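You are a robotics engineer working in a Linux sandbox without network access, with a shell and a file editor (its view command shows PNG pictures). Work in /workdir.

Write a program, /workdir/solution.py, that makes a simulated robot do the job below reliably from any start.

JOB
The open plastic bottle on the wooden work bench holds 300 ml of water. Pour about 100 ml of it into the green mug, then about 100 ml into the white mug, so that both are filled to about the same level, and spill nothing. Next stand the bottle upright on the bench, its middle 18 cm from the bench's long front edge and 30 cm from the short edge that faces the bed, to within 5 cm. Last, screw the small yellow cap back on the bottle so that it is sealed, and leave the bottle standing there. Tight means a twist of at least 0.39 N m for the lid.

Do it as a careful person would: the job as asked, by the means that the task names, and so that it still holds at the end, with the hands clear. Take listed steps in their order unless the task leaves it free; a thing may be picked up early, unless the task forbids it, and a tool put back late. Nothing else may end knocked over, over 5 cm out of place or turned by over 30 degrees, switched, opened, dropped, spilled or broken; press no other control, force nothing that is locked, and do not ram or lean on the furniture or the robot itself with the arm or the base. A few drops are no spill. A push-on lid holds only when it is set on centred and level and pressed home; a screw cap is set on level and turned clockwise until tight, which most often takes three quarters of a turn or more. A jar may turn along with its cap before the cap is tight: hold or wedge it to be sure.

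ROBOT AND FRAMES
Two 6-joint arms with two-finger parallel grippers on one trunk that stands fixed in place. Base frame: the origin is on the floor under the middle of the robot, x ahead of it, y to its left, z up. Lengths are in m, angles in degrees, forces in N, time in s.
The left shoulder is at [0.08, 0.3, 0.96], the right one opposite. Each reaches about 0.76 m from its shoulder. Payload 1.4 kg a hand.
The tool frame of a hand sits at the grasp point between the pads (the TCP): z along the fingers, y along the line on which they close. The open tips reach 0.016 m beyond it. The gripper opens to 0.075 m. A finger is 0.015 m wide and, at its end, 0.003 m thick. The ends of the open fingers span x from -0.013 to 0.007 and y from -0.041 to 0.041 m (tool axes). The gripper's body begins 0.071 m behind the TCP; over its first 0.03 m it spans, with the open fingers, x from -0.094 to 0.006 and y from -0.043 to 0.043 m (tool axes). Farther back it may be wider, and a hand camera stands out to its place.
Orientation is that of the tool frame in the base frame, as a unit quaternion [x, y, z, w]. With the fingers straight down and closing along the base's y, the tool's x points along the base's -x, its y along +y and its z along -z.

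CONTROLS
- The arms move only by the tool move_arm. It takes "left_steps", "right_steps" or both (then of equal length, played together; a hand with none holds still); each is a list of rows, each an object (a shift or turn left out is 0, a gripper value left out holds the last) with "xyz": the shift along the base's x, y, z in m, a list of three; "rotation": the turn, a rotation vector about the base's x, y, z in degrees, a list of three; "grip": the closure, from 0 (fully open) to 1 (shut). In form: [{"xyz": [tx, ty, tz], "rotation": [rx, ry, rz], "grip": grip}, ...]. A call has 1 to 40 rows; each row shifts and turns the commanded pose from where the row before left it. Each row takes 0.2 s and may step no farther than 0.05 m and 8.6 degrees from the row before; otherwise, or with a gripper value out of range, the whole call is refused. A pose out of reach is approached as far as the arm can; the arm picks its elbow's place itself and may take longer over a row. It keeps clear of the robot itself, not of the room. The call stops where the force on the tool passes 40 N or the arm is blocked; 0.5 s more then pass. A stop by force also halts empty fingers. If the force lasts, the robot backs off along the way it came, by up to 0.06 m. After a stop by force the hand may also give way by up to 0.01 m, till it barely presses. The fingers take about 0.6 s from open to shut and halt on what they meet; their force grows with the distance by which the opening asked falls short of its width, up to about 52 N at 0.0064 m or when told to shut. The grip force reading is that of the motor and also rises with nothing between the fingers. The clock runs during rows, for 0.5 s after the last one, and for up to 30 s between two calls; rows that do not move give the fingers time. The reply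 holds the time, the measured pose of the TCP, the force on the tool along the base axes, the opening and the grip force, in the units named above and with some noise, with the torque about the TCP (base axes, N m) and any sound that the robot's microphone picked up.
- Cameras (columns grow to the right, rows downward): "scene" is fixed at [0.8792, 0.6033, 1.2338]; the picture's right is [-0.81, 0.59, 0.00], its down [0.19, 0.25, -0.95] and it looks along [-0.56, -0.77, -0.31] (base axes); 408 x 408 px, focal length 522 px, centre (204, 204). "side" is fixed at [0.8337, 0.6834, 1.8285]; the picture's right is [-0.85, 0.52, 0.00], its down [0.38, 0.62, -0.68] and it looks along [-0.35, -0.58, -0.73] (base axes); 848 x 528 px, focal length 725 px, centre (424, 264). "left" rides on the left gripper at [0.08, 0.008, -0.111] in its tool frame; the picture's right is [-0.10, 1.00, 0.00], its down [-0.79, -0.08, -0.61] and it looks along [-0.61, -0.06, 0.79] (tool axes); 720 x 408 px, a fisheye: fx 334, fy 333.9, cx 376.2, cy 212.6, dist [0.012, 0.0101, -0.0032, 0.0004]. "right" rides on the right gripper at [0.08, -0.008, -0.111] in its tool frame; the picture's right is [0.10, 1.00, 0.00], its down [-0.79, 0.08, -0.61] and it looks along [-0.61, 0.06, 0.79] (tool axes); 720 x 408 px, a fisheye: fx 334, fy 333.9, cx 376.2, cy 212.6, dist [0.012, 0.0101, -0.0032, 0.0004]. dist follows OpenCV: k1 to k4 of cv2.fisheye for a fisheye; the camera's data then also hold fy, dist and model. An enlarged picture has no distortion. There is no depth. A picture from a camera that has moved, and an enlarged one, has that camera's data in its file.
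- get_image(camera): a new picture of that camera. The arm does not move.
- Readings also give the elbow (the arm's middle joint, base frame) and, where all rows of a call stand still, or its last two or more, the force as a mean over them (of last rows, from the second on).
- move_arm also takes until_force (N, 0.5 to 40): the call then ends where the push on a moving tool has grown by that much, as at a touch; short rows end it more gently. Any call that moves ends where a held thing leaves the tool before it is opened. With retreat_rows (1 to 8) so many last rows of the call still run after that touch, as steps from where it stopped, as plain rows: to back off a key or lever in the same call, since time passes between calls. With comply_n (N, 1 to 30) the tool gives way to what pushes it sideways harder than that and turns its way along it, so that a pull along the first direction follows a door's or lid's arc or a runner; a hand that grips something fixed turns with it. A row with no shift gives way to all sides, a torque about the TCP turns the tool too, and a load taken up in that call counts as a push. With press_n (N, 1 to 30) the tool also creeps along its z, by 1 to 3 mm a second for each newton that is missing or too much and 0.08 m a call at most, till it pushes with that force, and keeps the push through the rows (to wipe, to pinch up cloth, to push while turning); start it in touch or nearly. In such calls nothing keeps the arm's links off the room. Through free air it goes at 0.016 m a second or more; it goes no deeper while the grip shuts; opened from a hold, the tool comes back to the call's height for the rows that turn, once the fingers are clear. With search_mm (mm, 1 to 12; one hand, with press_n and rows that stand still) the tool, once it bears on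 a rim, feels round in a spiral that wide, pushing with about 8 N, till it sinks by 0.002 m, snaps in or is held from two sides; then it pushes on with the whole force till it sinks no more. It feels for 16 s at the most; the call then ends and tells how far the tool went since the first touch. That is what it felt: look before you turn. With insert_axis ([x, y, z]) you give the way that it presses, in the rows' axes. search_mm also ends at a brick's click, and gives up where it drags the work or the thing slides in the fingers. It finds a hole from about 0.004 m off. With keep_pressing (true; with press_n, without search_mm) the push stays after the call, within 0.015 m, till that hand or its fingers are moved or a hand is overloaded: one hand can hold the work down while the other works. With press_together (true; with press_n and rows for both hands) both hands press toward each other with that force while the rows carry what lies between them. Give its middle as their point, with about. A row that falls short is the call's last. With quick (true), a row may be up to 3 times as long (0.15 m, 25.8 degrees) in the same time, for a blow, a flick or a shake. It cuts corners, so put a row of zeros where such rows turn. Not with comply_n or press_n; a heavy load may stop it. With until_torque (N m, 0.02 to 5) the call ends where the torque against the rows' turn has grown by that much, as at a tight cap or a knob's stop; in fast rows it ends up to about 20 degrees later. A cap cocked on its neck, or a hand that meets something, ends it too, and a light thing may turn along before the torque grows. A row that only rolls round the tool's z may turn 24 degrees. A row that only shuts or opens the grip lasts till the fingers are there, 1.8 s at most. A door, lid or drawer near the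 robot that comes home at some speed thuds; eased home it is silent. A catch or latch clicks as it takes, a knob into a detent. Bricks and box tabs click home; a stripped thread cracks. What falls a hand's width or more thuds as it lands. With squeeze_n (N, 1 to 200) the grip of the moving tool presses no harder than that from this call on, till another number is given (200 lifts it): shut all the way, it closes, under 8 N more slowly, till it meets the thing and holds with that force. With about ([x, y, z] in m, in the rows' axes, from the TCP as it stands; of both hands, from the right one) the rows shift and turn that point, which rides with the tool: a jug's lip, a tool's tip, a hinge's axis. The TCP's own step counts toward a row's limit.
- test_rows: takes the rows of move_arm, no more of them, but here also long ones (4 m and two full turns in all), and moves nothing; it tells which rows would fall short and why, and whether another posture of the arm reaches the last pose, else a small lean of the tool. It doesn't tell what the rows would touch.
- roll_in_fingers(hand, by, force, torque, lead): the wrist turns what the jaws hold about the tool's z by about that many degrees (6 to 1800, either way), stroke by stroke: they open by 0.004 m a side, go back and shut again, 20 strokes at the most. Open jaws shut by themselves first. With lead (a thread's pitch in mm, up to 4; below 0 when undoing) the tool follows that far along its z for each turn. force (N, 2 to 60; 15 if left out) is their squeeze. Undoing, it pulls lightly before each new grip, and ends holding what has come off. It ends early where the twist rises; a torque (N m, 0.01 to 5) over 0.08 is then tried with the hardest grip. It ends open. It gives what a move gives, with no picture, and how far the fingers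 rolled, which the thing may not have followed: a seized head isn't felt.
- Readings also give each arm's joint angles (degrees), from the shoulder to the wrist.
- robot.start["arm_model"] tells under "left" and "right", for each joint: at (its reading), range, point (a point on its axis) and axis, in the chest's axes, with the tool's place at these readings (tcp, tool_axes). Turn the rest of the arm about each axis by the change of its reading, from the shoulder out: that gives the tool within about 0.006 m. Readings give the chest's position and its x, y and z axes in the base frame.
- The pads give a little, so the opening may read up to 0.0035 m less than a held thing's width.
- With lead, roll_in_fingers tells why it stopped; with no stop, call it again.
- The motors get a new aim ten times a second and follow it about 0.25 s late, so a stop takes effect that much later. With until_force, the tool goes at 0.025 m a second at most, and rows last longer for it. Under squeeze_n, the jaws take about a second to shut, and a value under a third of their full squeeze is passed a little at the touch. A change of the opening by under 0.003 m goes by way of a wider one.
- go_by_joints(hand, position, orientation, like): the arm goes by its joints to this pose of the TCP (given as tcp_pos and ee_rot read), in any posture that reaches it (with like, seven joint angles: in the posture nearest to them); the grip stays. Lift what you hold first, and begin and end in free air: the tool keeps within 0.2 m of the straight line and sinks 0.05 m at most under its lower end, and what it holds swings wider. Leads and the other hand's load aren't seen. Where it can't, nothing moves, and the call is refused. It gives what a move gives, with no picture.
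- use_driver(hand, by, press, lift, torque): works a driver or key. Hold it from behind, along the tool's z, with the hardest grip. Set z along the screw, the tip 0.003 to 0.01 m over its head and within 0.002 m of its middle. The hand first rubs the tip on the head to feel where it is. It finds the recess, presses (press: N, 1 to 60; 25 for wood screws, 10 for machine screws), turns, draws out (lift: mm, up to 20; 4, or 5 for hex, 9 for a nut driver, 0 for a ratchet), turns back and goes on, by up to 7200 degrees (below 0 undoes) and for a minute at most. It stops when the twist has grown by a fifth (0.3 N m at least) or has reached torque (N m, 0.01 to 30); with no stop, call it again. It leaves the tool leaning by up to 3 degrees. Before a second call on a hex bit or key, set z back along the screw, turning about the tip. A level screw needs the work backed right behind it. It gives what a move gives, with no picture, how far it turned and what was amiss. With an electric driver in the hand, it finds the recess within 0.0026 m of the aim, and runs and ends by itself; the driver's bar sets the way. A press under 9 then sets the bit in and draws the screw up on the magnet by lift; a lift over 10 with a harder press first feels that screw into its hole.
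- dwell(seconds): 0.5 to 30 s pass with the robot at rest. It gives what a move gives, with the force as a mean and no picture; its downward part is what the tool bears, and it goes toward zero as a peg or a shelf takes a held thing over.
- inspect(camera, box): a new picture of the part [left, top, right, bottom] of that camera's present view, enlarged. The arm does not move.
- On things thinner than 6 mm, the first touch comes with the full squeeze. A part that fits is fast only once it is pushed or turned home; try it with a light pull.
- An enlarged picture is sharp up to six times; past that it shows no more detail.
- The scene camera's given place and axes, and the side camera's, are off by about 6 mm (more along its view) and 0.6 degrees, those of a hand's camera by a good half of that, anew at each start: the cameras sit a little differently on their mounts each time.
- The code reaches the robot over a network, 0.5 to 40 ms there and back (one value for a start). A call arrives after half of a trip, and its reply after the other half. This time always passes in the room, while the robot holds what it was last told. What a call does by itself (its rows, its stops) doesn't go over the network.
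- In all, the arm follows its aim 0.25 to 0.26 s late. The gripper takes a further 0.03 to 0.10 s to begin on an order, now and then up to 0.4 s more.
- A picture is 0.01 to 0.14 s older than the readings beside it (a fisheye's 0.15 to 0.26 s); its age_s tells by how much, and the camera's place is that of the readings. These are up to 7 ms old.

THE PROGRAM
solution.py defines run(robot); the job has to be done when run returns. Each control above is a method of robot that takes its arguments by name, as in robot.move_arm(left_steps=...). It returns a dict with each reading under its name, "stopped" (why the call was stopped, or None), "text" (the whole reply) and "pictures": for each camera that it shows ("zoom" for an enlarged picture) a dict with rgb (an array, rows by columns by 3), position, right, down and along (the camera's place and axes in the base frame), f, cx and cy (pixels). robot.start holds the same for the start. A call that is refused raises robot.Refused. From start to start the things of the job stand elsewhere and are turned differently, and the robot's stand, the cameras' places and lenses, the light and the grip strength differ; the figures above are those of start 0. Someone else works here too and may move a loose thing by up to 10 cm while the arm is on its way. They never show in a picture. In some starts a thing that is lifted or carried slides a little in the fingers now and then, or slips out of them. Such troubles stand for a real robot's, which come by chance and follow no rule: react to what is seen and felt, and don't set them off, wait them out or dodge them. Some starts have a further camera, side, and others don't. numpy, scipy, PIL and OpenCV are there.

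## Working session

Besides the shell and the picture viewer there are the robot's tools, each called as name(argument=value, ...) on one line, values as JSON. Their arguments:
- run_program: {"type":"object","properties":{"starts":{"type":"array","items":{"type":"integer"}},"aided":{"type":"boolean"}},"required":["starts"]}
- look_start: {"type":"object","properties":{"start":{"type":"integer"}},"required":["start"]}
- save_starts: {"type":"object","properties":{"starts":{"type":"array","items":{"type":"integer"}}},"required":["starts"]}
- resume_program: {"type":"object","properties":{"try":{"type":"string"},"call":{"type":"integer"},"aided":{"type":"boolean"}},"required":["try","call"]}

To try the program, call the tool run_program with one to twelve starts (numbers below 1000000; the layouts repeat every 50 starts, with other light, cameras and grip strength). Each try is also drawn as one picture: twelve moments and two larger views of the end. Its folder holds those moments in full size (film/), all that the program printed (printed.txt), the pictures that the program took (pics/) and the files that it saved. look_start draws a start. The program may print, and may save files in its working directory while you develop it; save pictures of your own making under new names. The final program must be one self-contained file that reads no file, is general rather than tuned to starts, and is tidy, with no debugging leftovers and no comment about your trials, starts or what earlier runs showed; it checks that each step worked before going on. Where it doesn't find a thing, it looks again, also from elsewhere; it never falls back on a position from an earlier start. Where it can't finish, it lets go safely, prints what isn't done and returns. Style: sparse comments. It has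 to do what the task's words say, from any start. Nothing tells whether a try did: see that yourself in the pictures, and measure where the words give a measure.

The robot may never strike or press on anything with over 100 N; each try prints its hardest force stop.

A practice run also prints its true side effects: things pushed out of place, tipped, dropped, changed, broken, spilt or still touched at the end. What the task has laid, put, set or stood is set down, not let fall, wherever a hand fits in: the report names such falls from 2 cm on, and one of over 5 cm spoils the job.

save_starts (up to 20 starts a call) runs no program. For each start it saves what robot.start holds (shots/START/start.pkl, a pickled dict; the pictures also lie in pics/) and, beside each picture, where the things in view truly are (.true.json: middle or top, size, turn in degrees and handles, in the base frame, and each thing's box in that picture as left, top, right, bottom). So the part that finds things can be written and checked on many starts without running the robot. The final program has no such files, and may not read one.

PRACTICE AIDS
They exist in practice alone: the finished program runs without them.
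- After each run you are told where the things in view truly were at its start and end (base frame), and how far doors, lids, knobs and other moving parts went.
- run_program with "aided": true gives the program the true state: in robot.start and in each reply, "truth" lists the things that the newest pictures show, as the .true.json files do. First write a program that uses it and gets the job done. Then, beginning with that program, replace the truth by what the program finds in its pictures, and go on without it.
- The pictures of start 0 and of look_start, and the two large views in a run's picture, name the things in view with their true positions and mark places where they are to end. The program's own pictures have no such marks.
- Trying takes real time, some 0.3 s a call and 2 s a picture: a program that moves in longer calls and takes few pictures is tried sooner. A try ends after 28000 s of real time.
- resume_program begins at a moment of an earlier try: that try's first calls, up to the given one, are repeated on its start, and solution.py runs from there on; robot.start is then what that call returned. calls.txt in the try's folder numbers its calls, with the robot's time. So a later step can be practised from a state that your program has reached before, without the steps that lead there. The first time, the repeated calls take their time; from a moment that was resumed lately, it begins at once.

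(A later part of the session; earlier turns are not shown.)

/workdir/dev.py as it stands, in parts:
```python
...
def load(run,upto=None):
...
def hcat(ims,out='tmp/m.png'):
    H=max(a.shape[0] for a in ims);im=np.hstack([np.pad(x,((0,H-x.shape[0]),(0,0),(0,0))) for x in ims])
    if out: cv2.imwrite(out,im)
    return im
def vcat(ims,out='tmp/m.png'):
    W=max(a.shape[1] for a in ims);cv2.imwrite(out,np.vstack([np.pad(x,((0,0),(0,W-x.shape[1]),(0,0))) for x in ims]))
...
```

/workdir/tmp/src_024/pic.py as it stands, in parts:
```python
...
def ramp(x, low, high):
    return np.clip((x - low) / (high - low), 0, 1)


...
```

```bash
cd /workdir; cat src/ways.py
```

```text
GRIP_HEIGHT = 0.092
MOUTH_RADIUS = 0.012
# Balls (height, radius) that cover the bottle.
BOTTLE_BALLS = np.array([(27, 37), (60, 35), (93, 35), (122, 34), (145, 27), (165, 21), (182, 16), (198, 17)]) / 1000
POUR_TILTS = np.radians([90, 70, 80, 55, 0, 20, 40, 95])


def moved(T, shift):
    return pose(T[:3, :3], T[:3, 3] + shift)


def yaw_of(T):
    """The way a hand with level jaws points."""
    return math.atan2(-T[0, 1], T[1, 1])


def dip_of(T):
    return -math.asin(T[2, 2])


def turned(T, yaw):
    return T @ pose(rot_z(yaw), 0 * UP)


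def bottle_hold(dip, height):
    """The bottle's pose in the tool frame of a hand that grips it from the side."""
    return inverse(pose(heading(0, dip), [0.024 - 0.055 * dip, 0, height]))


CARRYING = [bottle_hold(0.28, GRIP_HEIGHT), bottle_hold(0.4, GRIP_HEIGHT)]
STEADYING = [bottle_hold(0.4, 0.072), *CARRYING]


def cap_grip(foot, yaw, dip):
    """Tool pose with the fingers' lowest corners beside the cap, just above its lower edge."""
    R = heading(yaw, dip)
    return pose(R, foot + rot_z(yaw) @ [0.001, 0, 0.002] - R @ FINGER_CORNER)


def backed_off(T, distance, height=0.0):
    return moved(T, rot_z(yaw_of(T)) @ [-distance, 0, height])


def squared_up(hold):
    """A held thing's pose in the tool frame, turned about its own axis so that x follows the fingers."""
    z = hold[:3, 2]
    y = unit(np.cross(z, UP))
    return pose(np.c_[np.cross(y, z), y, z], hold[:3, 3])


def bottle_balls(hold):
    return np.c_[apply(hold, BOTTLE_BALLS[:, :1] * UP), BOTTLE_BALLS[:, 1]]


def best_first(options):
    return [choice for _, choice in sorted(options, key=lambda option: -option[0])]


def first(choices, complaint):
    if not len(choices):
        raise Trouble(complaint)
    return choices[0]


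class PourWay:
    """How the bottle tips toward a mug, its lip just over the rim: which way, and with the hand on which side."""

    def __init__(self, mug, azimuth, spin):
        self.mug, self.azimuth, self.spin = mug, azimuth, spin

    def bottle(self, tilt):
        lip, waist = np.array([MOUTH_RADIUS, 0, BOTTLE_HEIGHT]), GRIP_HEIGHT * UP
        x = -0.012 - (rot_y(max(tilt, math.radians(55))) @ (lip - waist) + rot_y(tilt) @ waist)[0]
        height = MUG_HEIGHT + 0.014 + 0.04 * max(math.cos(tilt), 0)
        z = max(height - (rot_y(tilt) @ lip)[2], 0.02 + BOTTLE_RADIUS * math.sin(tilt))
        return turned(standing(self.mug), self.azimuth) @ pose(rot_y(tilt) @ rot_z(self.spin), [x, 0, z])


class Planner:
    """Chooses grips, ways and viewpoints that are in reach and clear."""

    def __init__(self, body):
        self.body, self.scene = body, body.scene

    def room(self, arm, poses, ignore, opening, least, other_joints=None):
        """Joint reserve and gap along some poses, or None where one of them is out of reach or blocked."""
        path, reserve, gap = [], math.pi, 1.0
        ignore = [*ignore, "other arm"] if other_joints is None else ignore
        for T in poses:
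            path.append(arm.joints_for(T))
            reserve = min(reserve, self.body.reserve(arm, path[-1]))
            if reserve < JOINT_RESERVE + 0.03:
                return None
        for joints in path:
            gap = min(gap, self.body.clearance(arm, joints, ignore, opening, other_joints))
            if gap < least:
                return None
        return reserve, gap

    def bottle_grips(self, arm, xy, holds):
        """Tool poses round a bottle standing at xy, the best first."""
        options = []
        for turn in np.radians(np.arange(-90, 91, 10)):
            for rank, hold in enumerate(holds):
                T = turned(standing(xy), arm.bearing(xy) + turn) @ inverse(hold)
                room = self.room(arm, [T, backed_off(T, 0.085, 0.02), raised(T, 0.03)], ["bottle", "load"], 0.075, 0.006)
                if room:
                    options.append((min(room[0], 0.25) + 10 * min(room[1], 0.03) - 0.05 * abs(turn) - 0.1 * rank, T))
        return best_first(options)

    def cap_grips(self, arm, other_joints=None):
        """Tool poses at the cap on the bench, the best first."""
        foot, options = standing(self.scene.place["cap"])[:3, 3], []
        for dip in np.radians(np.arange(36, 52, 2)):
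            for turn in np.radians(np.arange(-60, 61, 4)):
                T = cap_grip(foot, arm.bearing(foot) + turn, dip)
                room = self.room(arm, [T, backed_off(T, 0.01, 0.05)], ["cap", "bench"], 0.055, 0.005, other_joints)
                if room:
                    options.append((min(room[0], 0.25) + 15 * min(room[1], 0.025) - abs(dip - 0.72) - 0.05 * abs(turn), T))
        return best_first(options)

    def cap_pulls(self):
        """Ways to draw the cap nearer with a flat hand's fingertip on it: arm, first and last pose, the best first."""
        top, options = apply(standing(self.scene.place["cap"]), (CAP_HEIGHT + 0.002) * UP), []
        for arm in self.body.arms.values():
            pull = rot_z(arm.bearing(top)) @ [-0.045, 0, 0]
            for turn, dip, roll in np.radians(box_corners(range(-40, 41, 5), (27, 33, 39), (-90, 90))):
                R = heading(arm.bearing(top) + turn, dip) @ rot_z(roll)
                T = pose(R, top - R @ [0.002, 0, 0.015])
                room = self.room(arm, [T, raised(T, 0.04), moved(T, pull)], ["cap", "bench"], 0.0, 0.005)
                if room:
                    options.append((min(room[0], 0.25) + 15 * min(room[1], 0.025) + 0.1 * dip, (arm, T, moved(T, pull))))
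        return best_first(options)

    def stroke(self, arm, xy, dip, holder_joints):
        """The widest range of yaws, highest first, over which a hand can turn a cap on the bottle."""
        foot = apply(standing(xy), (BOTTLE_HEIGHT - 0.01) * UP)
        yaws = arm.bearing(foot) + np.radians(np.arange(80, -81, -5))
        free = []
        for yaw in yaws:
            path = [arm.joints_for(raised(cap_grip(foot, yaw, dip), height)) for height in (0.0, 0.05)]
            free.append(min(self.body.reserve(arm, q) for q in path) > 0.2 and
                        self.body.clearance(arm, path[0], ["bottle", "cap", "load"], 0.05, holder_joints) > 0.002)
        runs, count = ndimage.label(free)
        return yaws[runs == 1 + np.bincount(runs)[1:].argmax()] if count else yaws[:0]

    def holding_grips(self, arm, xy, dip):
        """Tool poses round the standing bottle that leave the other hand a stroke at the cap, each with its yaws."""
        for T in self.bottle_grips(arm, xy, STEADYING):
            yaws = self.stroke(self.body.other(arm), xy, dip, arm.joints_for(T))
            if len(yaws) > 4:
                yield T, yaws

    def capping(self, xy):
        """Ways to close the bottle at xy, the best first: the cap's arm, its grips, and the other's on the bottle."""
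        options = []
        for arm in self.body.arms.values():
            holder, grips = self.body.other(arm), self.cap_grips(arm)
            for rank, (T, yaws) in enumerate(self.holding_grips(holder, xy, dip_of(grips[0])) if grips else []):
                free = self.cap_grips(arm, holder.joints_for(T))
                if free:
                    options.append((min(len(yaws), 13) + 0.3 * min(len(free), 20) - 0.2 * rank, (arm, free, T)))
                    if len(yaws) >= 13:
                        break
        return best_first(options)

    def over_bench(self, xy):
        return (rot_z(-self.scene.yaw)[:2, :2] @ xy - self.scene.edges).min() > 0.04

    def is_free(self, xy):
        """Whether the bottle can stand at xy."""
        front, end = rot_z(-self.scene.yaw)[:2, :2] @ xy - self.scene.edges
        axis = apply(standing(xy), [0.01 * UP, 0.06 * UP])
        gaps = [gap.min() for name, gap in self.body.gaps_to_things(axis).items() if name != "bottle"]
        return self.over_bench(xy) and front < (0.27 if end > 0.44 else 0.39) and min(gaps) > BOTTLE_RADIUS + 0.012

    def resting_place(self, near, holds):
        """The nearest free place at which each of some arms can have its hold on the bottle."""
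        places = near + grid((-0.3, 0.31), (-0.3, 0.31), 0.03)
        for xy in sorted(places, key=lambda xy: np.linalg.norm(xy - near)):
            if self.is_free(xy) and all(len(self.bottle_grips(arm, xy, [hold])) > 2 for arm, hold in holds):
                return xy
        raise Trouble("there is no free place for the bottle")

    def final_place(self, goal):
        """The place at or next to the goal that leaves both hands the most room for the cap."""
        options, known = [], dict(self.scene.place)
        for shift in sorted(grid((-0.036, 0.037), (-0.036, 0.037), 0.012), key=np.linalg.norm):
            xy = self.scene.place["bottle"] = goal + shift
            if np.linalg.norm(shift) < 0.037 and self.is_free(xy):
                count = max([len(way[1]) for way in self.capping(xy)] + [0]) if "cap" in known else 8
                options.append((min(count, 6) + 10 * (count > 0) - 200 * np.linalg.norm(shift), xy))
                if count >= 4:
                    break
        self.scene.place = known
        return first(best_first(options), "the bottle's place is not free")

    def pour_ways(self, arm, name, hold):
        """Ways to pour into a mug, with merits that favour the bottle over the bench and on the mug's inner side."""
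        options, held, mug = [], arm.held, self.scene.place[name]
        arm.held = bottle_balls(hold)
        for azimuth in np.radians(np.arange(0, 360, 10)):
            for spin in np.radians([-90, -75, -60, -45, 45, 60, 75, 90]):
                way = PourWay(mug, azimuth, spin)
                room = self.room(arm, (way.bottle(t) @ inverse(hold) for t in POUR_TILTS), ["bottle"], 0.062, 0.007)
                if room:
                    xy = way.bottle(0)[:2, 3]
                    handy = 0.25 * self.over_bench(xy) + 0.07 * unit(xy - mug) @ unit(self.scene.goal - mug)
                    options.append((min(room[0], 0.25) + 20 * room[1] + handy, way))
        arm.held = held
        return options

    def pourings(self, arm, name, hold):
        """Ways to pour into a mug while the other arm looks into it: merit, then arm, way and the other's posture."""
        watcher, mug = self.body.other(arm), standing(self.scene.place[name])
        ways, options = self.pour_ways(arm, name, hold), []
        views = self.views(watcher, apply(mug, 0.08 * UP), (44, 75), (0.17, 0.5)) if ways else []
        walls = [wall[seen] for _, eye in views for wall, seen in [inner_wall(mug, eye, 0.024, 12)]]
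        for merit, way in ways:
            busy = [arm.joints_for(way.bottle(tilt) @ inverse(hold)) for tilt in POUR_TILTS]
            balls = np.r_[np.c_[arm_balls(arm, busy[0], 0.062, False)], bottle_balls(way.bottle(POUR_TILTS[0]))]
            counts = [in_sight(eye, wall, balls + [0, 0, 0, 0.004]).sum() for (_, eye), wall in zip(views, walls)]
            rated = [(0.06 * min(count, 9) + 0.3 * (0.5 - np.linalg.norm(eye - mug[:3, 3])), joints)
                     for count, (joints, eye) in zip(counts, views) if count >= 3]
            for worth, joints in sorted(rated, key=lambda view: -view[0]):
                if all(self.body.clearance(watcher, joints, ["bottle"], other_joints=q) > 0.02 for q in busy):
                    options.append((merit + worth, (arm, way, joints)))
                    break
        return options

    def carry(self, arm, goals):
        """A clear path to one of some poses that keeps the hand level, as low and direct as may be."""
        start = arm.tool
        options = [(lift, shift, rank) for lift in (0.0, 0.03, 0.06, 0.1, 0.14) for rank in range(len(goals))
                   for shift in grid((-0.15, 0.21), (-0.15, 0.16), 0.05)]
        for lift, shift, rank in sorted(options, key=lambda option: 4 * option[0] + np.linalg.norm(option[1]) + 0.04 * option[2]):
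            goal = goals[rank]
            level = max(min(start[2, 3], goal[2, 3]) + lift, start[2, 3], goal[2, 3])
            vias = [raised(T, level - T[2, 3]) for T in (start, moved(blend(start, goal, 2)[0], [*shift, 0]), goal)]
            path = self.body.trace(arm, straight(start, *vias, goal)) if self.over_bench(vias[1][:2, 3]) else None
            if path and self.body.is_clear(arm, path, 0.016):
                return path
        return None

    def views(self, arm, target, elevations, distances, count=5000):
        """Some postures in reach that show the target clear of the fingers, each with its camera's place."""
        found = []
        low = [math.radians(elevations[0]), distances[0], -2.2, -math.pi, -0.7, 0.1]
        high = [math.radians(elevations[1]), distances[1], 2.2, math.pi, 0.7, 0.38]
        for elevation, distance, turn, roll, aside, above in np.random.default_rng(0).uniform(low, high, (count, 6)):
            look = rot_z(arm.bearing(target) + turn) @ rot_y(elevation)
            eye = target - distance * look[:, 0]
            camera = look @ rot_x(roll) @ rot_z(aside) @ rot_y(-above) @ np.array([[0.0, 0, 1], [1, 0, 0], [0, 1, 0]])
            joints = arm.joints_for(pose(camera, eye) @ inverse(arm.mount))
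            if self.body.reserve(arm, joints) > 0.08:
                found.append((joints, eye))
        return found

    def fresh_view(self, arm, xy, earlier):
        """A clear posture that shows a place on the bench from a side that the earlier pictures do not."""
        target = apply(standing(xy), 0.05 * UP)
        balls = np.c_[arm_balls(self.body.other(arm), self.body.other(arm).joints)]
        options = [(min(np.linalg.norm(unit(eye - target) - unit(picture.eye - target)) for picture in earlier), joints)
                   for joints, eye in self.views(arm, target, (35, 65), (0.28, 0.48), 1500)
                   if self.body.clearance(arm, joints) > 0.03 and in_sight(eye, target, balls)
                   and arm_balls(arm, joints)[0][:, 2].min() > BENCH_Z + BOTTLE_HEIGHT + 0.035]
        return (best_first(options) + [HOME])[0]
```

```bash
cd /workdir; for r in 248 213; do echo == $r; grep -E "level|fill|TROUBLE" runs/024_start$r/say.txt | awk '{print $1,$2,$3,$4,$5,$6,$7}' ; done; cat tmp/v1.py tmp/w1.py tmp/w3.py
```

```text
== 248
fill green mug left [300. 45.] 
level 94 122.3 81.3 81.0259 None 0.0016
level 96 123.0 81.8 81.5144 None 0.0002
level 98 123.8 82.3 81.8279 None 0.0
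level 100 124.6 82.8 82.26 None 0.0014
level 103 125.5 83.3 83.0717 None 0.0014
level 105 126.3 83.8 83.5268 None 0.001
level 107 127.1 84.3 84.1431 None 0.0002
level 109 127.9 84.8 84.6129 None 0.0099
level 112 128.7 85.3 85.0644 24.5015 0.0145
level 114 129.5 85.8 85.305 32.8345 0.022
level 116 130.3 86.3 85.9999 44.5485 0.0484
level 118 131.1 86.4624 85.9993 51.913 0.0427
level 121 132.0 86.5924 86.7231 58.1845 0.0397
level 123 132.8 86.7224 86.7276 66.6582 0.04
level 125 133.6 86.8524 86.8247 70.0187 0.0404
level 127 134.3 86.9824 86.826 73.0176 0.0329
level 130 135.2 87.1124 86.7626 76.8595 0.0401
level 132 136.0 87.2424 87.2608 83.3265 0.038
level 134 136.8 87.3724 87.502 87.3247 0.0383
level 136 137.6 87.5024 87.4886 89.696 0.0464
level 138 138.4 87.6324 87.4491 99.5433 0.0392
level 141 140.9 78.6324 79.6763 99.2125 0.0502
fill white mug right [300. 45.] 
level 238 258.4 86.0244 85.4568 None 0.0096
level 240 259.2 86.5244 86.0714 None 0.0052
level 242 260.0 87.0244 86.6563 None 0.0024
level 244 260.8 87.5244 87.3656 None 0.0045
level 247 261.6 88.0244 87.9012 None 0.0013
level 249 262.4 88.5244 88.2745 None 0.004
level 251 263.4 89.0244 88.9323 None 0.0052
level 253 264.3 89.5244 88.9303 None 0.0041
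level 256 265.2 90.0244 89.5464 None 0.0069
level 258 266.1 90.5244 90.3393 None 0.0063
level 260 267.1 91.0244 91.0165 117.8104 0.0172
level 263 269.6 82.0244 82.2183 None 0.0071
== 213
TROUBLE 33 56.1 the cap does not
fill green mug right [130. -45.] 
level 83 107.7 81.3 80.7887 None 0.0021
level 85 108.5 81.8 81.6326 None 0.0017
level 87 109.3 82.3 82.1392 None 0.001
level 89 110.1 82.8 82.6991 None 0.0017
level 92 110.9 83.3 83.1215 None 0.003
level 94 111.8 83.8 83.5921 None 0.0023
level 96 112.6 84.3 84.2233 23.4872 0.0124
level 98 113.4 84.8 84.3043 23.7987 0.0129
level 101 114.3 85.3 85.1047 26.5646 0.0197
level 103 115.1 85.8 85.5255 29.4756 0.0236
level 105 116.0 86.3 85.7257 35.9668 0.0332
level 107 116.8 86.7569 86.6457 43.8514 0.0345
level 110 117.6 87.0779 86.6577 56.056 0.031
level 112 118.4 87.2079 87.0231 62.4567 0.037
level 114 119.2 87.3379 87.1507 74.16 0.0344
level 116 120.0 87.4679 87.3017 79.3624 0.0362
level 118 120.8 87.5979 87.3009 86.1254 0.0323
level 120 121.6 87.7279 87.5296 89.9249 0.0382
level 122 122.4 87.8579 87.6045 92.6213 0.043
level 124 123.2 87.9879 87.6028 98.8999 0.0299
level 126 124.0 88.1179 87.6009 99.4914 0.0458
level 128 124.8 88.2479 87.9494 100.8198 0.0415
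level 130 125.6 88.3779 87.9475 108.2797 0.0334
level 133 128.1 79.3779 79.9138 106.1592 0.0451
fill white mug left [250. 45.] 
level 201 222.1 86.3552 85.9481 None 0.0019
level 203 222.9 86.8552 86.3768 None 0.002
level 205 223.7 87.3552 86.6872 None 0.002
level 207 224.5 87.8552 87.2496 None 0.0027
level 210 225.3 88.3552 87.7252 None 0.0029
level 212 226.1 88.8552 88.2867 None 0.004
level 214 226.9 89.3552 88.8336 None 0.003
level 216 227.8 89.8552 89.0955 None 0.0024
level 219 228.6 90.3552 89.4142 None 0.0038
level 221 229.4 90.8552 90.2728 None 0.005
level 223 230.2 91.3552 90.7805 None 0.0038
level 225 231.0 91.8552 91.2139 None 0.0062
level 228 231.8 92.3552 91.5361 None 0.0089
level 230 232.7 92.8552 92.5616 35.7227 0.0213
level 232 233.5 93.3552 92.7812 45.7836 0.0181
level 234 234.5 93.767 93.4372 54.6903 0.0165
level 237 235.4 93.9213 93.4496 60.0922 0.0169
level 239 236.2 94.0673 93.4536 65.8207 0.0162
level 241 237.0 94.2069 93.4528 71.2782 0.0127
level 243 237.8 94.3369 93.8768 77.8229 0.0208
level 246 238.6 94.4669 93.8729 82.0613 0.0183
level 248 239.4 94.5969 93.8635 86.4685 0.021
level 250 240.2 94.7269 93.952 88.4936 0.0281
level 252 241.0 94.8569 94.6113 87.8832 0.0155
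level 254 241.8 94.9869 94.615 92.0499 0.0173
level 256 242.6 95.1169 94.6163 97.864 0.0198
level 258 243.4 95.2469 94.6172 150.774 0.0113
level 261 246.1 86.2469 86.9945 None 0.0057
import sys;sys.path.insert(0,'/workdir')
from dev import *
def pics(run):
    L=pickle.load(open(run+'/log.pkl','rb'))
    files=sorted((f for f in glob.glob(run+'/pics/*.png') if '/000_' not in f),key=lambda f:int(os.path.basename(f).split('_')[0]))
    ks=[k for k,x in enumerate(L) if x[0] in('get_image','inspect') and 'refused' not in x[2]]
    return dict(zip(ks,files[len(files)-len(ks):]))
if __name__=='__main__':
    run=sys.argv[1];F=pics(run);H=int(sys.argv[2]);ims=[]
    for k in sys.argv[3:]:
        k=max(j for j in F if j<=int(k));im=br(cv2.imread(F[k]),0.8);im=cv2.resize(im,None,fx=H/im.shape[0],fy=H/im.shape[0],interpolation=cv2.INTER_AREA)
        cv2.putText(im,str(k),(3,14),0,0.5,(0,255,255));ims.append(im)
    rows=[[]]
    for im in ims:
        if sum(x.shape[1] for x in rows[-1])+im.shape[1]>1400: rows.append([])
        rows[-1].append(im)
    vcat([hcat(r,None) for r in rows])
import sys;sys.path.insert(0,'/workdir')
import dev,re
from dev import *
dev.say=lambda *a:0
# cache unwrapped mug walls for all pours of some runs
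def pours(run):
    out=[]
    for l in open(run+'/say.txt'):
        w=l.split()
        if w[0]=='fill': out.append((' '.join(w[1:3]),w[3],[]))
        if w[0]=='level': out[-1][2].append((int(w[1])-1,float(w[2]),float(w[3]),None if w[5]=='None' else float(w[5])))
    return out
heights=np.arange(0.004,0.075,0.0004)
for run in sys.argv[1:]:
    PS=pours(run);calls={r[0] for p in PS for r in p[2]}
    if not calls: continue
    job,P,L=load3(run,calls);dev.say=lambda *a:0
    res=[]
    for name,side,rows in PS:
        if not rows: continue
        mug=standing(P[rows[0][0]].notes['place'][name]);R=[]
        for k,t,tilt,v in rows:
            p=P[k];m=sight(name,mug,p,1.0)
            if m is None: print('lost',run,k);continue
            mug=m
            wall,seen=inner_wall(mug,p.eye,heights[:,None],120);uv=p.project(wall)
            o=p.other;held=p.other_held;tool=o.tool_at(p.other_q+o.model[:6])
            balls=np.c_[apply(tool,held[:,:3]),held[:,3]]
            seen=seen&p.shows(uv)&in_sight(p.eye,wall,balls)
            R.append(dict(k=k,t=t,tilt=tilt,v=v,rgb=sample(p.smooth,uv).astype(np.float16),seen=seen,eye=apply(inverse(mug),p.eye)))
        res.append((name,side,R))
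    pickle.dump(res,open('tmp/wall_'+os.path.basename(run)+'.pkl','wb'));print(run,[(n,len(R)) for n,s,R in res],flush=True)
import sys;sys.path.insert(0,'/workdir')
from dev import *
heights=np.arange(0.004,0.075,0.0004);ok=(heights>=0.011)&(heights<0.055)
def measure(r,b,mode):
    seen=ndimage.minimum_filter(r['seen']&b['seen'],(9,5))
    d=np.log(r['rgb'].astype(np.float32)+4)-np.log(b['rgb'].astype(np.float32)+4)
    g=5.5*ndimage.gaussian_filter(d,(2.2,4,0),order=(1,0,0))
    red=g@[1,0,-1];lum=g.mean(2)
    if mode==0: s=red
    if mode==1: s=red+0.3*np.abs(lum)
    if mode==2: s=red+0.5*np.abs(lum)
    if mode==3: s=np.abs(lum)
    s=np.ma.array(s,mask=~seen)
    s=ndimage.gaussian_filter1d(np.ma.median(s,axis=1).filled(0)*ramp(seen.sum(1),8,30),2)*ok
    peak=(s-s.max()/3).clip(0)*(np.abs(heights-heights[s.argmax()])<0.005)
    second=(s*(np.abs(heights-heights[s.argmax()])>0.007)).max()
    return (heights@peak/peak.sum()-0.0065)*3700,s.max(),second
for f in sorted(glob.glob('tmp/wall_023*')):
    for name,side,R in pickle.load(open(f,'rb')):
        if len(R)<4: continue
        e=R[0]['eye'];print(f[-7:-4],name,'elev',round(deg(math.atan2(e[2]-.08,math.hypot(*e[:2])))),'dist',round(np.linalg.norm(e),2))
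        print('  old',' '.join(f"{r['v'] or 0:6.0f}" for r in R[3::2]+R[-1:]))
        for mode in map(int,sys.argv[1:]):
            M=[measure(r,R[2],mode) for r in R[3::2]+R[-1:]]
            print('  ',mode,' '.join(f"{v:3.0f}/{1000*m:<3.0f}".rstrip().rjust(6) for v,m,s in M),'2nd',round(1000*max(s for v,m,s in M)))
```

```bash
cd /workdir; python3 tmp/v1.py runs/024_start248 340 233 237 248 252 255 257 259 262; cp tmp/m.png tmp/m1.png; python3 tmp/v1.py runs/024_start213 340 196 200 224 229 242 255 257 260; cp tmp/m.png tmp/m2.png
```

```text
(no output)
```

View /workdir/tmp/m1.png

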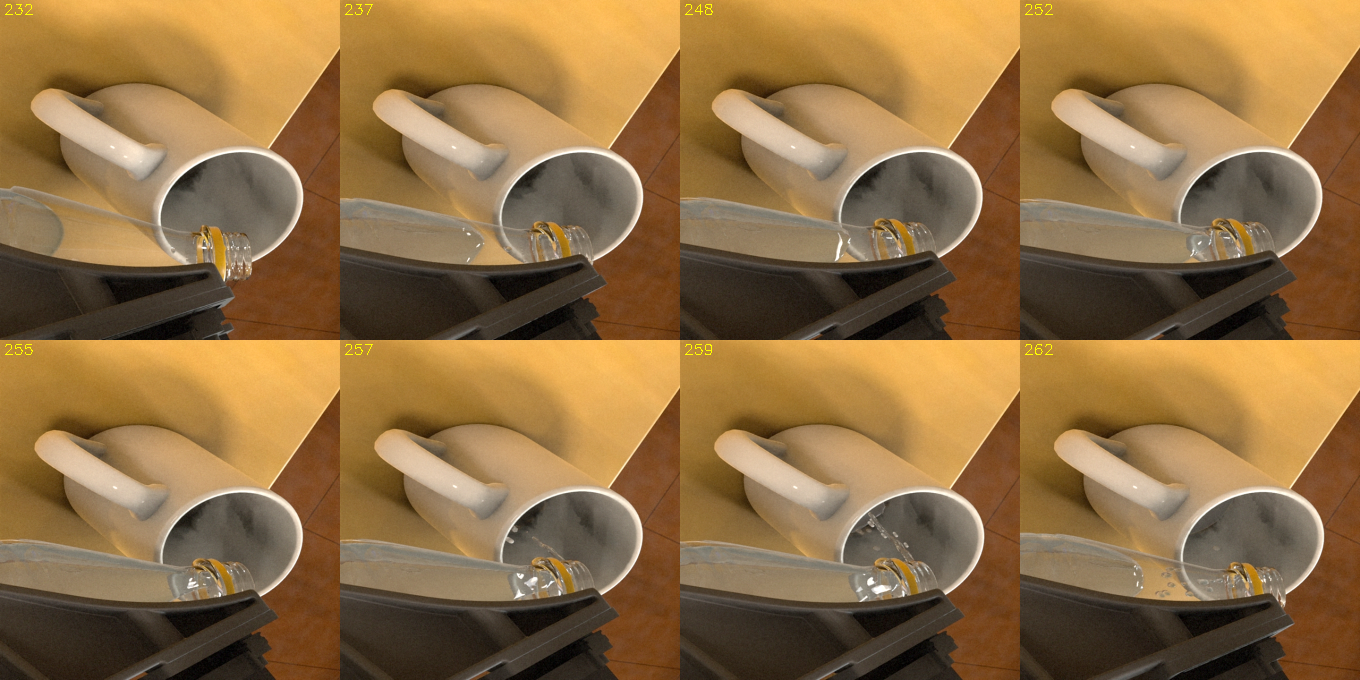

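View /workdir/tmp/m2.png

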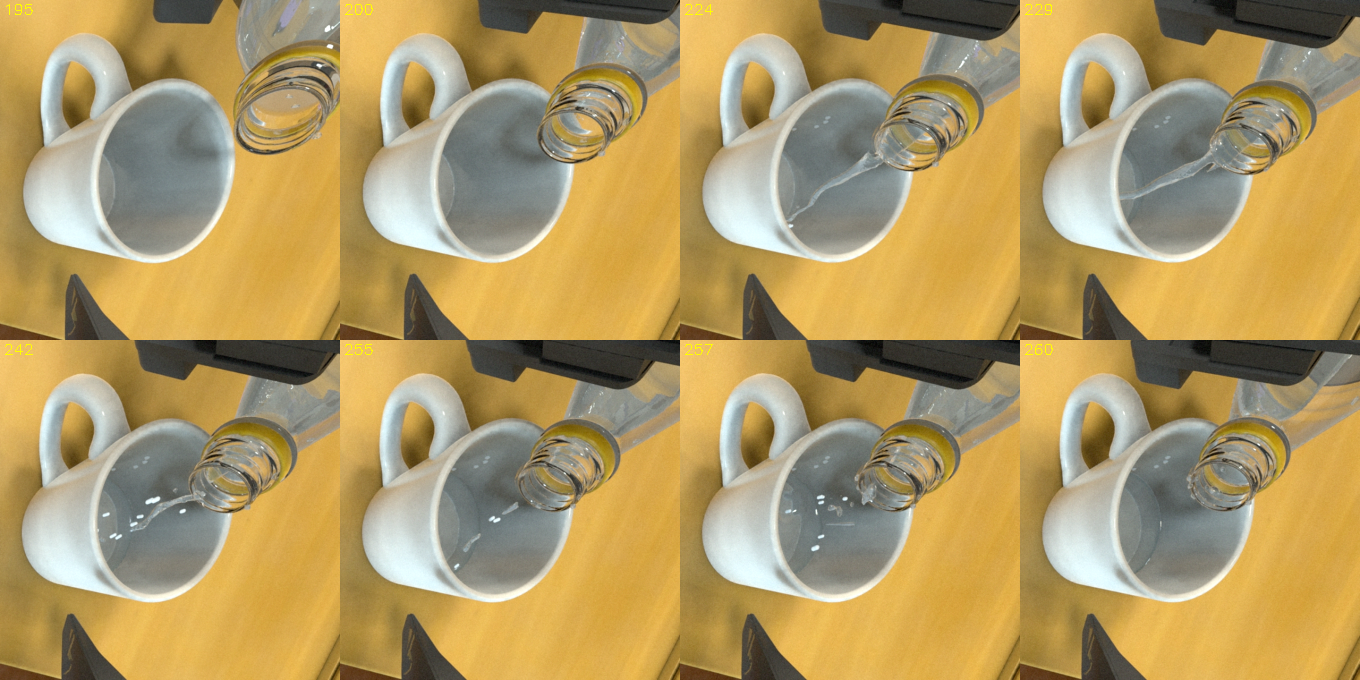

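```bash
cd /workdir; (python3 tmp/w1.py runs/024_start20{1,3,4,5,6,8} > tmp/w1a.txt 2>&1 &) ; python3 tmp/w1.py runs/024_start2{09,10,13,21,36,48}; sleep 15; cat tmp/w1a.txt; ls tmp/wall_*
```

```text
runs/024_start209 [('green mug', 24), ('white mug', 32)]
runs/024_start210 [('green mug', 23), ('white mug', 32)]
runs/024_start213 [('green mug', 24), ('white mug', 28)]
runs/024_start221 [('green mug', 26), ('white mug', 27)]
runs/024_start236 [('green mug', 22), ('white mug', 34)]
runs/024_start248 [('green mug', 22), ('white mug', 12)]
runs/024_start201 [('green mug', 26), ('white mug', 29)]
runs/024_start203 [('green mug', 26), ('white mug', 29)]
runs/024_start204 [('green mug', 26), ('white mug', 32)]
runs/024_start205 [('green mug', 24), ('white mug', 24)]
runs/024_start206 [('green mug', 26), ('white mug', 28)]
runs/024_start208 [('green mug', 25), ('white mug', 28)]
tmp/wall_023_start202.pkl
tmp/wall_023_start207.pkl
tmp/wall_023_start211.pkl
tmp/wall_023_start213.pkl
tmp/wall_023_start219.pkl
tmp/wall_023_start224.pkl
tmp/wall_023_start229.pkl
tmp/wall_023_start236.pkl
tmp/wall_023_start245.pkl
tmp/wall_023_start248.pkl
tmp/wall_024_start201.pkl
tmp/wall_024_start203.pkl
tmp/wall_024_start204.pkl
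tmp/wall_024_start205.pkl
tmp/wall_024_start206.pkl
tmp/wall_024_start208.pkl
tmp/wall_024_start209.pkl
tmp/wall_024_start210.pkl
tmp/wall_024_start213.pkl
tmp/wall_024_start221.pkl
tmp/wall_024_start236.pkl
tmp/wall_024_start248.pkl
```

```bash
cd /workdir; cat > tmp/w4.py <<'E'
import sys;sys.path.insert(0,'/workdir')
from dev import *
heights=np.arange(0.004,0.075,0.0004);V=(heights-0.0065)*3700
def prof(r,b):
    seen=ndimage.minimum_filter(r['seen']&b['seen'],(9,5))
    d=(np.log(r['rgb'].astype(np.float32)+4)-np.log(b['rgb'].astype(np.float32)+4))
    g=5.5*ndimage.gaussian_filter(d,(2.2,4,0),order=(1,0,0))
    w=ramp(seen.sum(1),8,30)
    f=lambda s: ndimage.gaussian_filter1d(np.ma.median(np.ma.array(s,mask=~seen),axis=1).filled(0)*w,2)
    return f(g@[1,0,-1]),f(g.mean(2)),seen.sum(1)
out=[]
for f in sorted(glob.glob('tmp/wall_02*')):
    for name,side,R in pickle.load(open(f,'rb')):
        if len(R)<4: continue
        e=R[0]['eye']
        P=[prof(r,R[0]) for r in R[1:]]
        out.append(dict(id=f[9:12]+'/'+f[-7:-4]+name[0]+side[0],elev=deg(math.atan2(e[2]-.08,math.hypot(*e[:2]))),dist=np.linalg.norm(e),t=np.array([r['t'] for r in R[1:]]),tilt=np.array([r['tilt'] for r in R[1:]]),v=[r['v'] for r in R[1:]],S=np.array([p[0] for p in P]),Lm=np.array([p[1] for p in P]),N=np.array([p[2] for p in P])))
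pickle.dump(out,open('tmp/prof.pkl','wb'))
ims=[]
for o in out:
    im=np.clip(np.sqrt(o['S'].clip(0)/0.04)*255,0,255).T[::-1].astype(np.uint8)
    im=np.dstack([im]*3);im[...,2]=np.where(o['N'].T[::-1]<19,120,im[...,2])
    im=cv2.resize(im,None,fx=4,fy=1,interpolation=0)
    cv2.putText(im,o['id'],(1,10),0,0.35,(0,255,255));cv2.putText(im,f"{o['elev']:.0f}",(1,22),0,0.35,(0,255,255))
    im[len(V)-1-np.searchsorted(V,100),::6]=(0,255,0);im[:,-1]=255
    ims.append(im)
rows=[[]]
for im in ims:
    if sum(x.shape[1] for x in rows[-1])+im.shape[1]>1300: rows.append([])
    rows[-1].append(im)
vcat([hcat(r,None) for r in rows])
E
python3 tmp/w4.py
```

```text
(no output)
```

View /workdir/tmp/m.png

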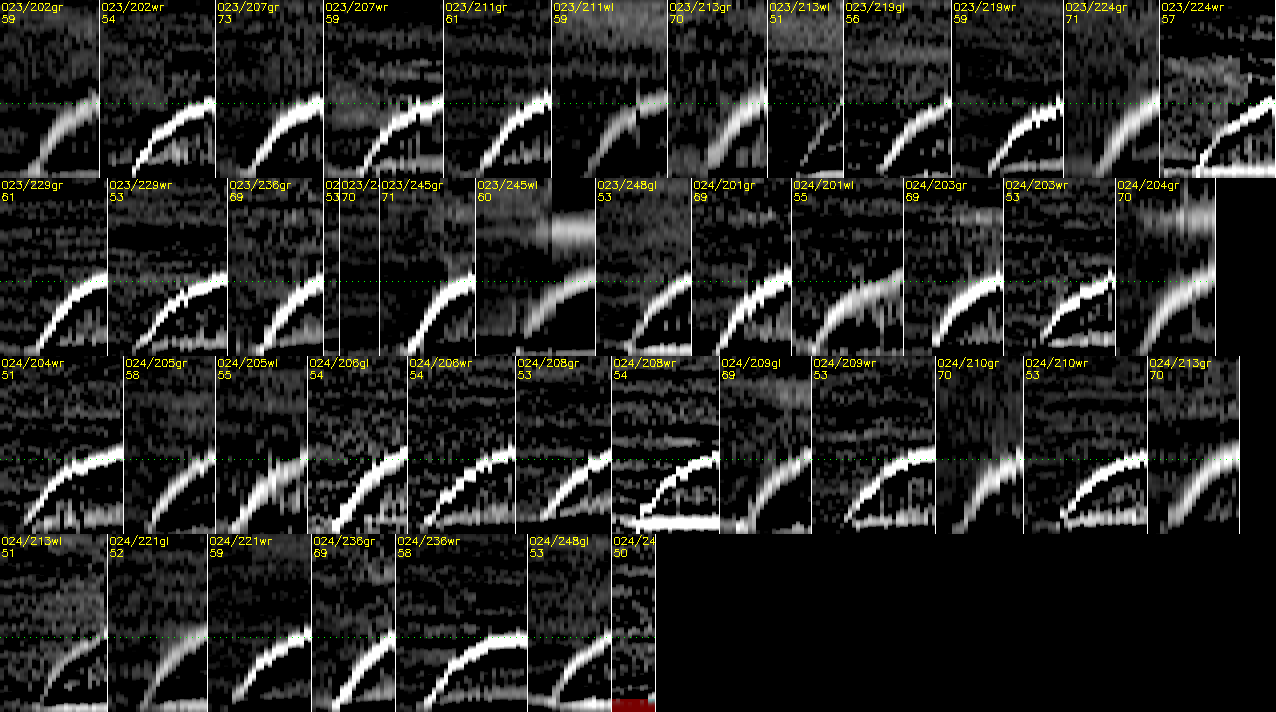

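```bash
cd /workdir; cat > tmp/w5.py <<'E'
import sys;sys.path.insert(0,'/workdir')
from dev import *
heights=np.arange(0.004,0.075,0.0004);V=(heights-0.0065)*3700
ok=(heights>0.0109)&(heights<0.06);V=V[ok]
D=pickle.load(open('tmp/prof.pkl','rb'))
def track(o,off=0.8,scale=1.0):
    trail=np.where(V<20,0,-99.);res=[]
    for s,n in zip(o['S'][:,ok],o['N'][:,ok]):
        s=s*scale
        sup=(np.log1p(s.clip(0)/0.005)-off*ramp(n,8,30))*ramp(V,20,40)
        trail=sup+ndimage.maximum_filter1d(trail,15,origin=4)
        k=trail.argmax();near=np.abs(V-V[k])<15
        peak=(s-s[k]/3).clip(1e-9)*near
        res.append((V@peak/peak.sum(),trail[k],s[k]))
    return np.array(res)
if __name__=='__main__':
  for o in D:
    r=track(o);good=(r[:,1]>2)&(r[:,2]>0.005)
    t50=np.interp(50,np.maximum.accumulate(r[good,0]),o['tilt'][good],left=np.nan) if good.any() else np.nan
    print(o['id'],f"{t50:5.1f} {o['tilt'].max():5.1f}",'first',np.round(r[good][0],3) if good.any() else None,'pre',round(r[:np.argmax(good)-2 if good.any() else None,1].max(),1),' '.join(f'{v:.0f}' if g else '.' for v,g in zip(r[:,0],good)))
E
python3 tmp/w5.py
```

```text
023/202gr   nan  87.9 first [52.775  3.089  0.028] pre 0.4 . . . . . . . . . . . . . 53 61 67 73 76 75 85 90 93 91 102 98
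023/202wr  91.3  93.4 first [37.084  3.051  0.054] pre 0.0 . . . . . . . . . . . . 37 50 54 56 61 64 69 77 79 85 89 87 89 90 98 100 96
023/207gr  86.9  88.5 first [34.77   2.402  0.035] pre 0.0 . . . . . . . . . . . . 35 42 55 63 69 71 79 81 88 86 87 92 97 101 96
023/207wr  91.6  93.0 first [38.051  2.507  0.038] pre 0.0 . . . . . . . . . . . . . 38 51 51 62 71 72 75 76 84 85 96 88 88 88 96 99 101
023/211gr  87.2  88.7 first [37.123  3.048  0.044] pre 0.3 . . . . . . . . . . . . . 37 50 58 68 72 81 77 87 89 96 98 96 109 102
023/211wl   nan  93.8 first [52.768  2.255  0.02 ] pre 0.0 . . . . . . . . . . . . . . 53 62 67 75 78 75 80 103 93 96 99 99 101 103 106
023/213gr  87.1  88.4 first [41.434  2.315  0.022] pre 0.4 . . . . . . . . . . . . . 41 51 63 70 73 86 86 92 96 97 111 104
023/213wl   nan  93.7 first [91.719  2.362  0.012] pre 1.9 . . . . . . . . . . . . . . . . . 92 103
023/219gl  87.2  88.6 first [38.182  2.774  0.048] pre 0.1 . . . . . . . . . . . . . 38 45 57 63 64 73 75 80 85 82 87 90 102 100
023/219wr  92.1  93.7 first [45.176  3.648  0.064] pre 0.2 . . . . . . . . . . . . . . 45 55 60 63 69 70 83 74 84 83 88 86 101 93
023/224gr  86.9  88.1 first [44.597  3.172  0.036] pre 0.2 . . . . . . . . . . . . . 45 54 65 71 72 76 87 91 93 101 102
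023/224wr  91.9  93.9 first [41.955  2.785  0.023] pre 0.6 . . . . . . . . . . . . . 42 51 58 62 63 66 68 77 77 85 85 88 93 97 101 95
023/229gr  87.1  88.5 first [38.424  3.365  0.076] pre 0.0 . . . . . . . . . . . . . 38 51 56 62 70 81 81 86 90 93 99 99 101 103
023/229wr  91.4  93.4 first [42.615  3.009  0.065] pre 0.0 . . . . . . . . . . . . 43 48 55 65 64 71 80 72 84 87 89 90 91 95 101 100 103 103
023/236gr  86.6  87.9 first [44.628  3.664  0.065] pre 0.3 . . . . . . . . . . . . 45 49 54 65 71 80 78 85 92 93 100 98
023/236wr   nan  86.0 first None pre 0.0 . . . .
023/245gr   nan  84.8 first None pre 0.0 . . . . . . . . . .
023/245gr  86.1  87.5 first [38.942  3.493  0.09 ] pre 0.0 . . . . . . . . . . . 39 48 57 66 75 79 86 87 91 94 94 102 99
023/245wl  92.5  93.7 first [45.866  2.549  0.021] pre 0.2 . . . . . . . . . . . . . . . 46 56 66 72 73 81 81 89 92 94 97 99 100 105 105
023/248gl  86.4  87.7 first [45.068  2.418  0.04 ] pre 0.0 . . . . . . . . . . . . 45 57 63 68 71 76 85 89 95 95 102 101
024/201gr  87.0  88.8 first [41.198  3.163  0.063] pre 0.0 . . . . . . . . . . 41 53 56 70 62 70 83 78 90 91 94 99 99 109 106
024/201wl  91.6  94.0 first [43.573  2.654  0.044] pre 0.0 . . . . . . . . . 44 49 56 61 66 69 75 73 82 83 86 85 88 91 91 95 99 104 109
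024/203gr  87.2  88.8 first [38.253  3.134  0.071] pre 0.1 . . . . . . . . . . 38 49 60 64 69 71 79 82 87 92 94 97 97 105 99
024/203wr  92.8  94.6 first [42.591  3.352  0.068] pre 0.1 . . . . . . . . . . . . 43 50 59 62 66 67 70 84 84 83 88 91 91 97 109 99
024/204gr  87.0  88.6 first [40.377  2.163  0.031] pre 0.0 . . . . . . . . . . 40 52 59 67 73 76 82 81 87 97 96 101 100 109 111
024/204wr  92.5  94.9 first [39.164  3.343  0.063] pre 0.1 . . . . . . . . . . 39 50 60 63 70 75 83 80 91 87 86 90 96 96 99 100 100 104 105 109 109
024/205gr  87.0  88.3 first [38.231  2.863  0.032] pre 0.1 . . . . . . . . . . 38 51 56 63 68 71 81 88 92 87 95 103 102
024/205wl  91.5  93.1 first [39.364  3.462  0.046] pre 0.4 . . . . . . . . . 39 50 56 56 71 68 82 77 80 84 86 87 99 103
024/206gl  87.6  89.1 first [31.512  3.322  0.074] pre 0.0 . . . . . . . . . . 32 40 51 62 68 71 83 79 88 95 97 98 101 108 110
024/206wr  91.7  94.0 first [42.394  2.545  0.06 ] pre 0.0 . . . . . . . . 42 46 45 52 63 64 77 77 77 91 90 98 90 103 103 104 104 113 109
024/208gr  86.9  88.4 first [33.505  2.168  0.039] pre 0.0 . . . . . . . . . 34 43 52 56 63 71 75 77 81 95 92 92 98 102 105
024/208wr  92.3  94.3 first [28.553  2.656  0.064] pre 0.1 . . . . . . . . . 29 37 49 59 65 68 70 83 79 80 89 94 93 97 98 96 106 104
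024/209gl  87.0  88.4 first [43.309  2.66   0.035] pre 0.3 . . . . . . . . . . 43 54 60 69 70 79 81 89 87 92 100 105 106
024/209wr  93.1  95.6 first [44.761  3.648  0.062] pre 0.2 . . . . . . . . . . . . 45 51 52 58 66 77 83 83 87 93 95 92 103 101 103 105 105 106 107
024/210gr  86.9  88.3 first [45.797  2.244  0.034] pre 0.1 . . . . . . . . . . 46 56 64 70 69 70 84 86 90 84 103 97
024/210wr  93.0  95.1 first [32.94   2.278  0.049] pre 0.2 . . . . . . . . . . . . 33 46 54 58 61 70 75 79 78 84 87 92 91 98 95 99 97 105 101
024/213gr  86.9  88.4 first [37.108  2.129  0.031] pre 0.2 . . . . . . . . . 37 44 55 63 73 78 85 90 92 99 100 101 108 107
024/213wl   nan  95.2 first [54.15   2.174  0.017] pre 0.0 . . . . . . . . . . . . . . 54 62 68 72 77 81 87 88 88 92 98 111 106
024/221gl   nan  89.5 first [50.36   2.137  0.024] pre 0.0 . . . . . . . . . . . . . 50 57 65 73 76 83 89 95 93 100 103 106
024/221wr  92.2  94.1 first [39.532  2.852  0.057] pre 0.1 . . . . . . . . . . 40 47 61 62 71 67 77 82 82 85 94 96 97 96 106 104
024/236gr  87.2  88.2 first [39.666  3.37   0.062] pre 0.2 . . . . . . . . . . 40 48 56 63 69 76 79 87 90 99 97
024/236wr  92.5  95.1 first [40.347  3.668  0.056] pre 0.1 . . . . . . . . . . . . 40 55 60 61 64 71 77 76 81 84 87 93 93 93 94 94 94 94 98 96 95
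024/248gl  86.4  87.6 first [45.035  2.272  0.047] pre 0.1 . . . . . . . . . 45 52 58 67 70 73 77 83 88 90 99 99
024/248wr   nan  91.0 first None pre 0.0 . . . . . . . . . . .
```

```bash
cd /workdir; cat > tmp/w6.py <<'E'
import sys;sys.path.insert(0,'/workdir');sys.path.insert(0,'/workdir/tmp')
from w5 import *
from scipy.optimize import least_squares
E=[];prev=0
for o in D:
    r=track(o);good=(r[:,1]>2)&(r[:,2]>0.005)
    if good.sum()<6: continue
    w=o['id'][7]=='w'
    E.append((o['id'],o['t'],o['tilt'],r[:,0],good,prev if w else 0));prev=r[-2:,0].mean()
def sim(p,d,t,tilt,pre):
    T0,M,c,pw=p;v=0;out=[0]
    for k in range(1,len(t)):
        dt=min(t[k]-t[k-1],0.9);tl=tilt[k] if k<len(t)-1 else tilt[k-1]
        if k==len(t)-1: dt=0.6
        v+=dt*c*(max(0,M*(tl-T0+d)-pre-v)/30)**pw;out.append(v)
    return np.array(out)
for fix in (None,1.0):
    def res(x):
        p=list(x[:4]);p[3]=fix or p[3]
        return np.r_[np.concatenate([(sim(p,d,t,tl,pre)-v)[g] for d,(i,t,tl,v,g,pre) in zip(x[4:],E)]),3*x[4:]]
    s=least_squares(res,np.r_[82.5,19,8,1,np.zeros(len(E))]);print(s.x[:4],np.std(s.fun));print(' '.join(f'{e[0][4:]}:{d:.1f}' for e,d in zip(E,s.x[4:])))
print([ (round(e[3][-1]-e[3][-3:-1].mean())) for e in E])
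E
python3 tmp/w6.py
```

```text
[82.945 18.131  8.59   0.295] 3.6112941866549275
202gr:0.3 202wr:0.4 207gr:-0.2 207wr:0.5 211gr:-0.2 211wl:0.7 213gr:0.1 219gl:-0.5 219wr:-0.0 224gr:0.1 224wr:-0.0 229gr:-0.1 229wr:0.8 236gr:0.2 245gr:0.9 245wl:0.3 248gl:0.6 201gr:-0.4 201wl:0.5 203gr:-0.3 203wr:-0.6 204gr:-0.1 204wr:0.2 205gr:-0.1 205wl:0.8 206gl:-0.5 206wr:0.9 208gr:-0.2 208wr:-0.0 209gl:0.0 209wr:-0.7 210gr:-0.1 210wr:-1.0 213gr:0.2 213wl:-0.9 221gl:-1.1 221wr:0.2 236gr:-0.2 236wr:-0.9 248gl:0.4
[ 82.744  19.364   7.353 -83.976] 3.7836736917535836
202gr:0.5 202wr:0.2 207gr:-0.0 207wr:0.3 211gr:-0.1 211wl:0.5 213gr:0.2 219gl:-0.3 219wr:-0.2 224gr:0.3 224wr:-0.1 229gr:0.0 229wr:0.6 236gr:0.4 245gr:1.0 245wl:0.0 248gl:0.7 201gr:-0.2 201wl:0.3 203gr:-0.2 203wr:-0.7 204gr:0.1 204wr:-0.0 205gr:0.1 205wl:0.6 206gl:-0.4 206wr:0.7 208gr:0.0 208wr:-0.2 209gl:0.2 209wr:-0.9 210gr:0.1 210wr:-1.2 213gr:0.4 213wl:-1.1 221gl:-1.0 221wr:0.0 236gr:-0.0 236wr:-1.0 248gl:0.6
[2, -3, -3, 3, -1, 4, -1, 4, 0, 5, -5, 2, 1, 2, 1, 2, 3, 2, 7, -2, -4, 7, 1, 3, 10, 6, 0, 5, 3, 3, 2, 3, 0, 2, 1, 5, 3, 2, -2, 4]/workdir/tmp/w6.py:15: RuntimeWarning: divide by zero encountered in scalar power
  v+=dt*c*(max(0,M*(tl-T0+d)-pre-v)/30)**pw;out.append(v)
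```

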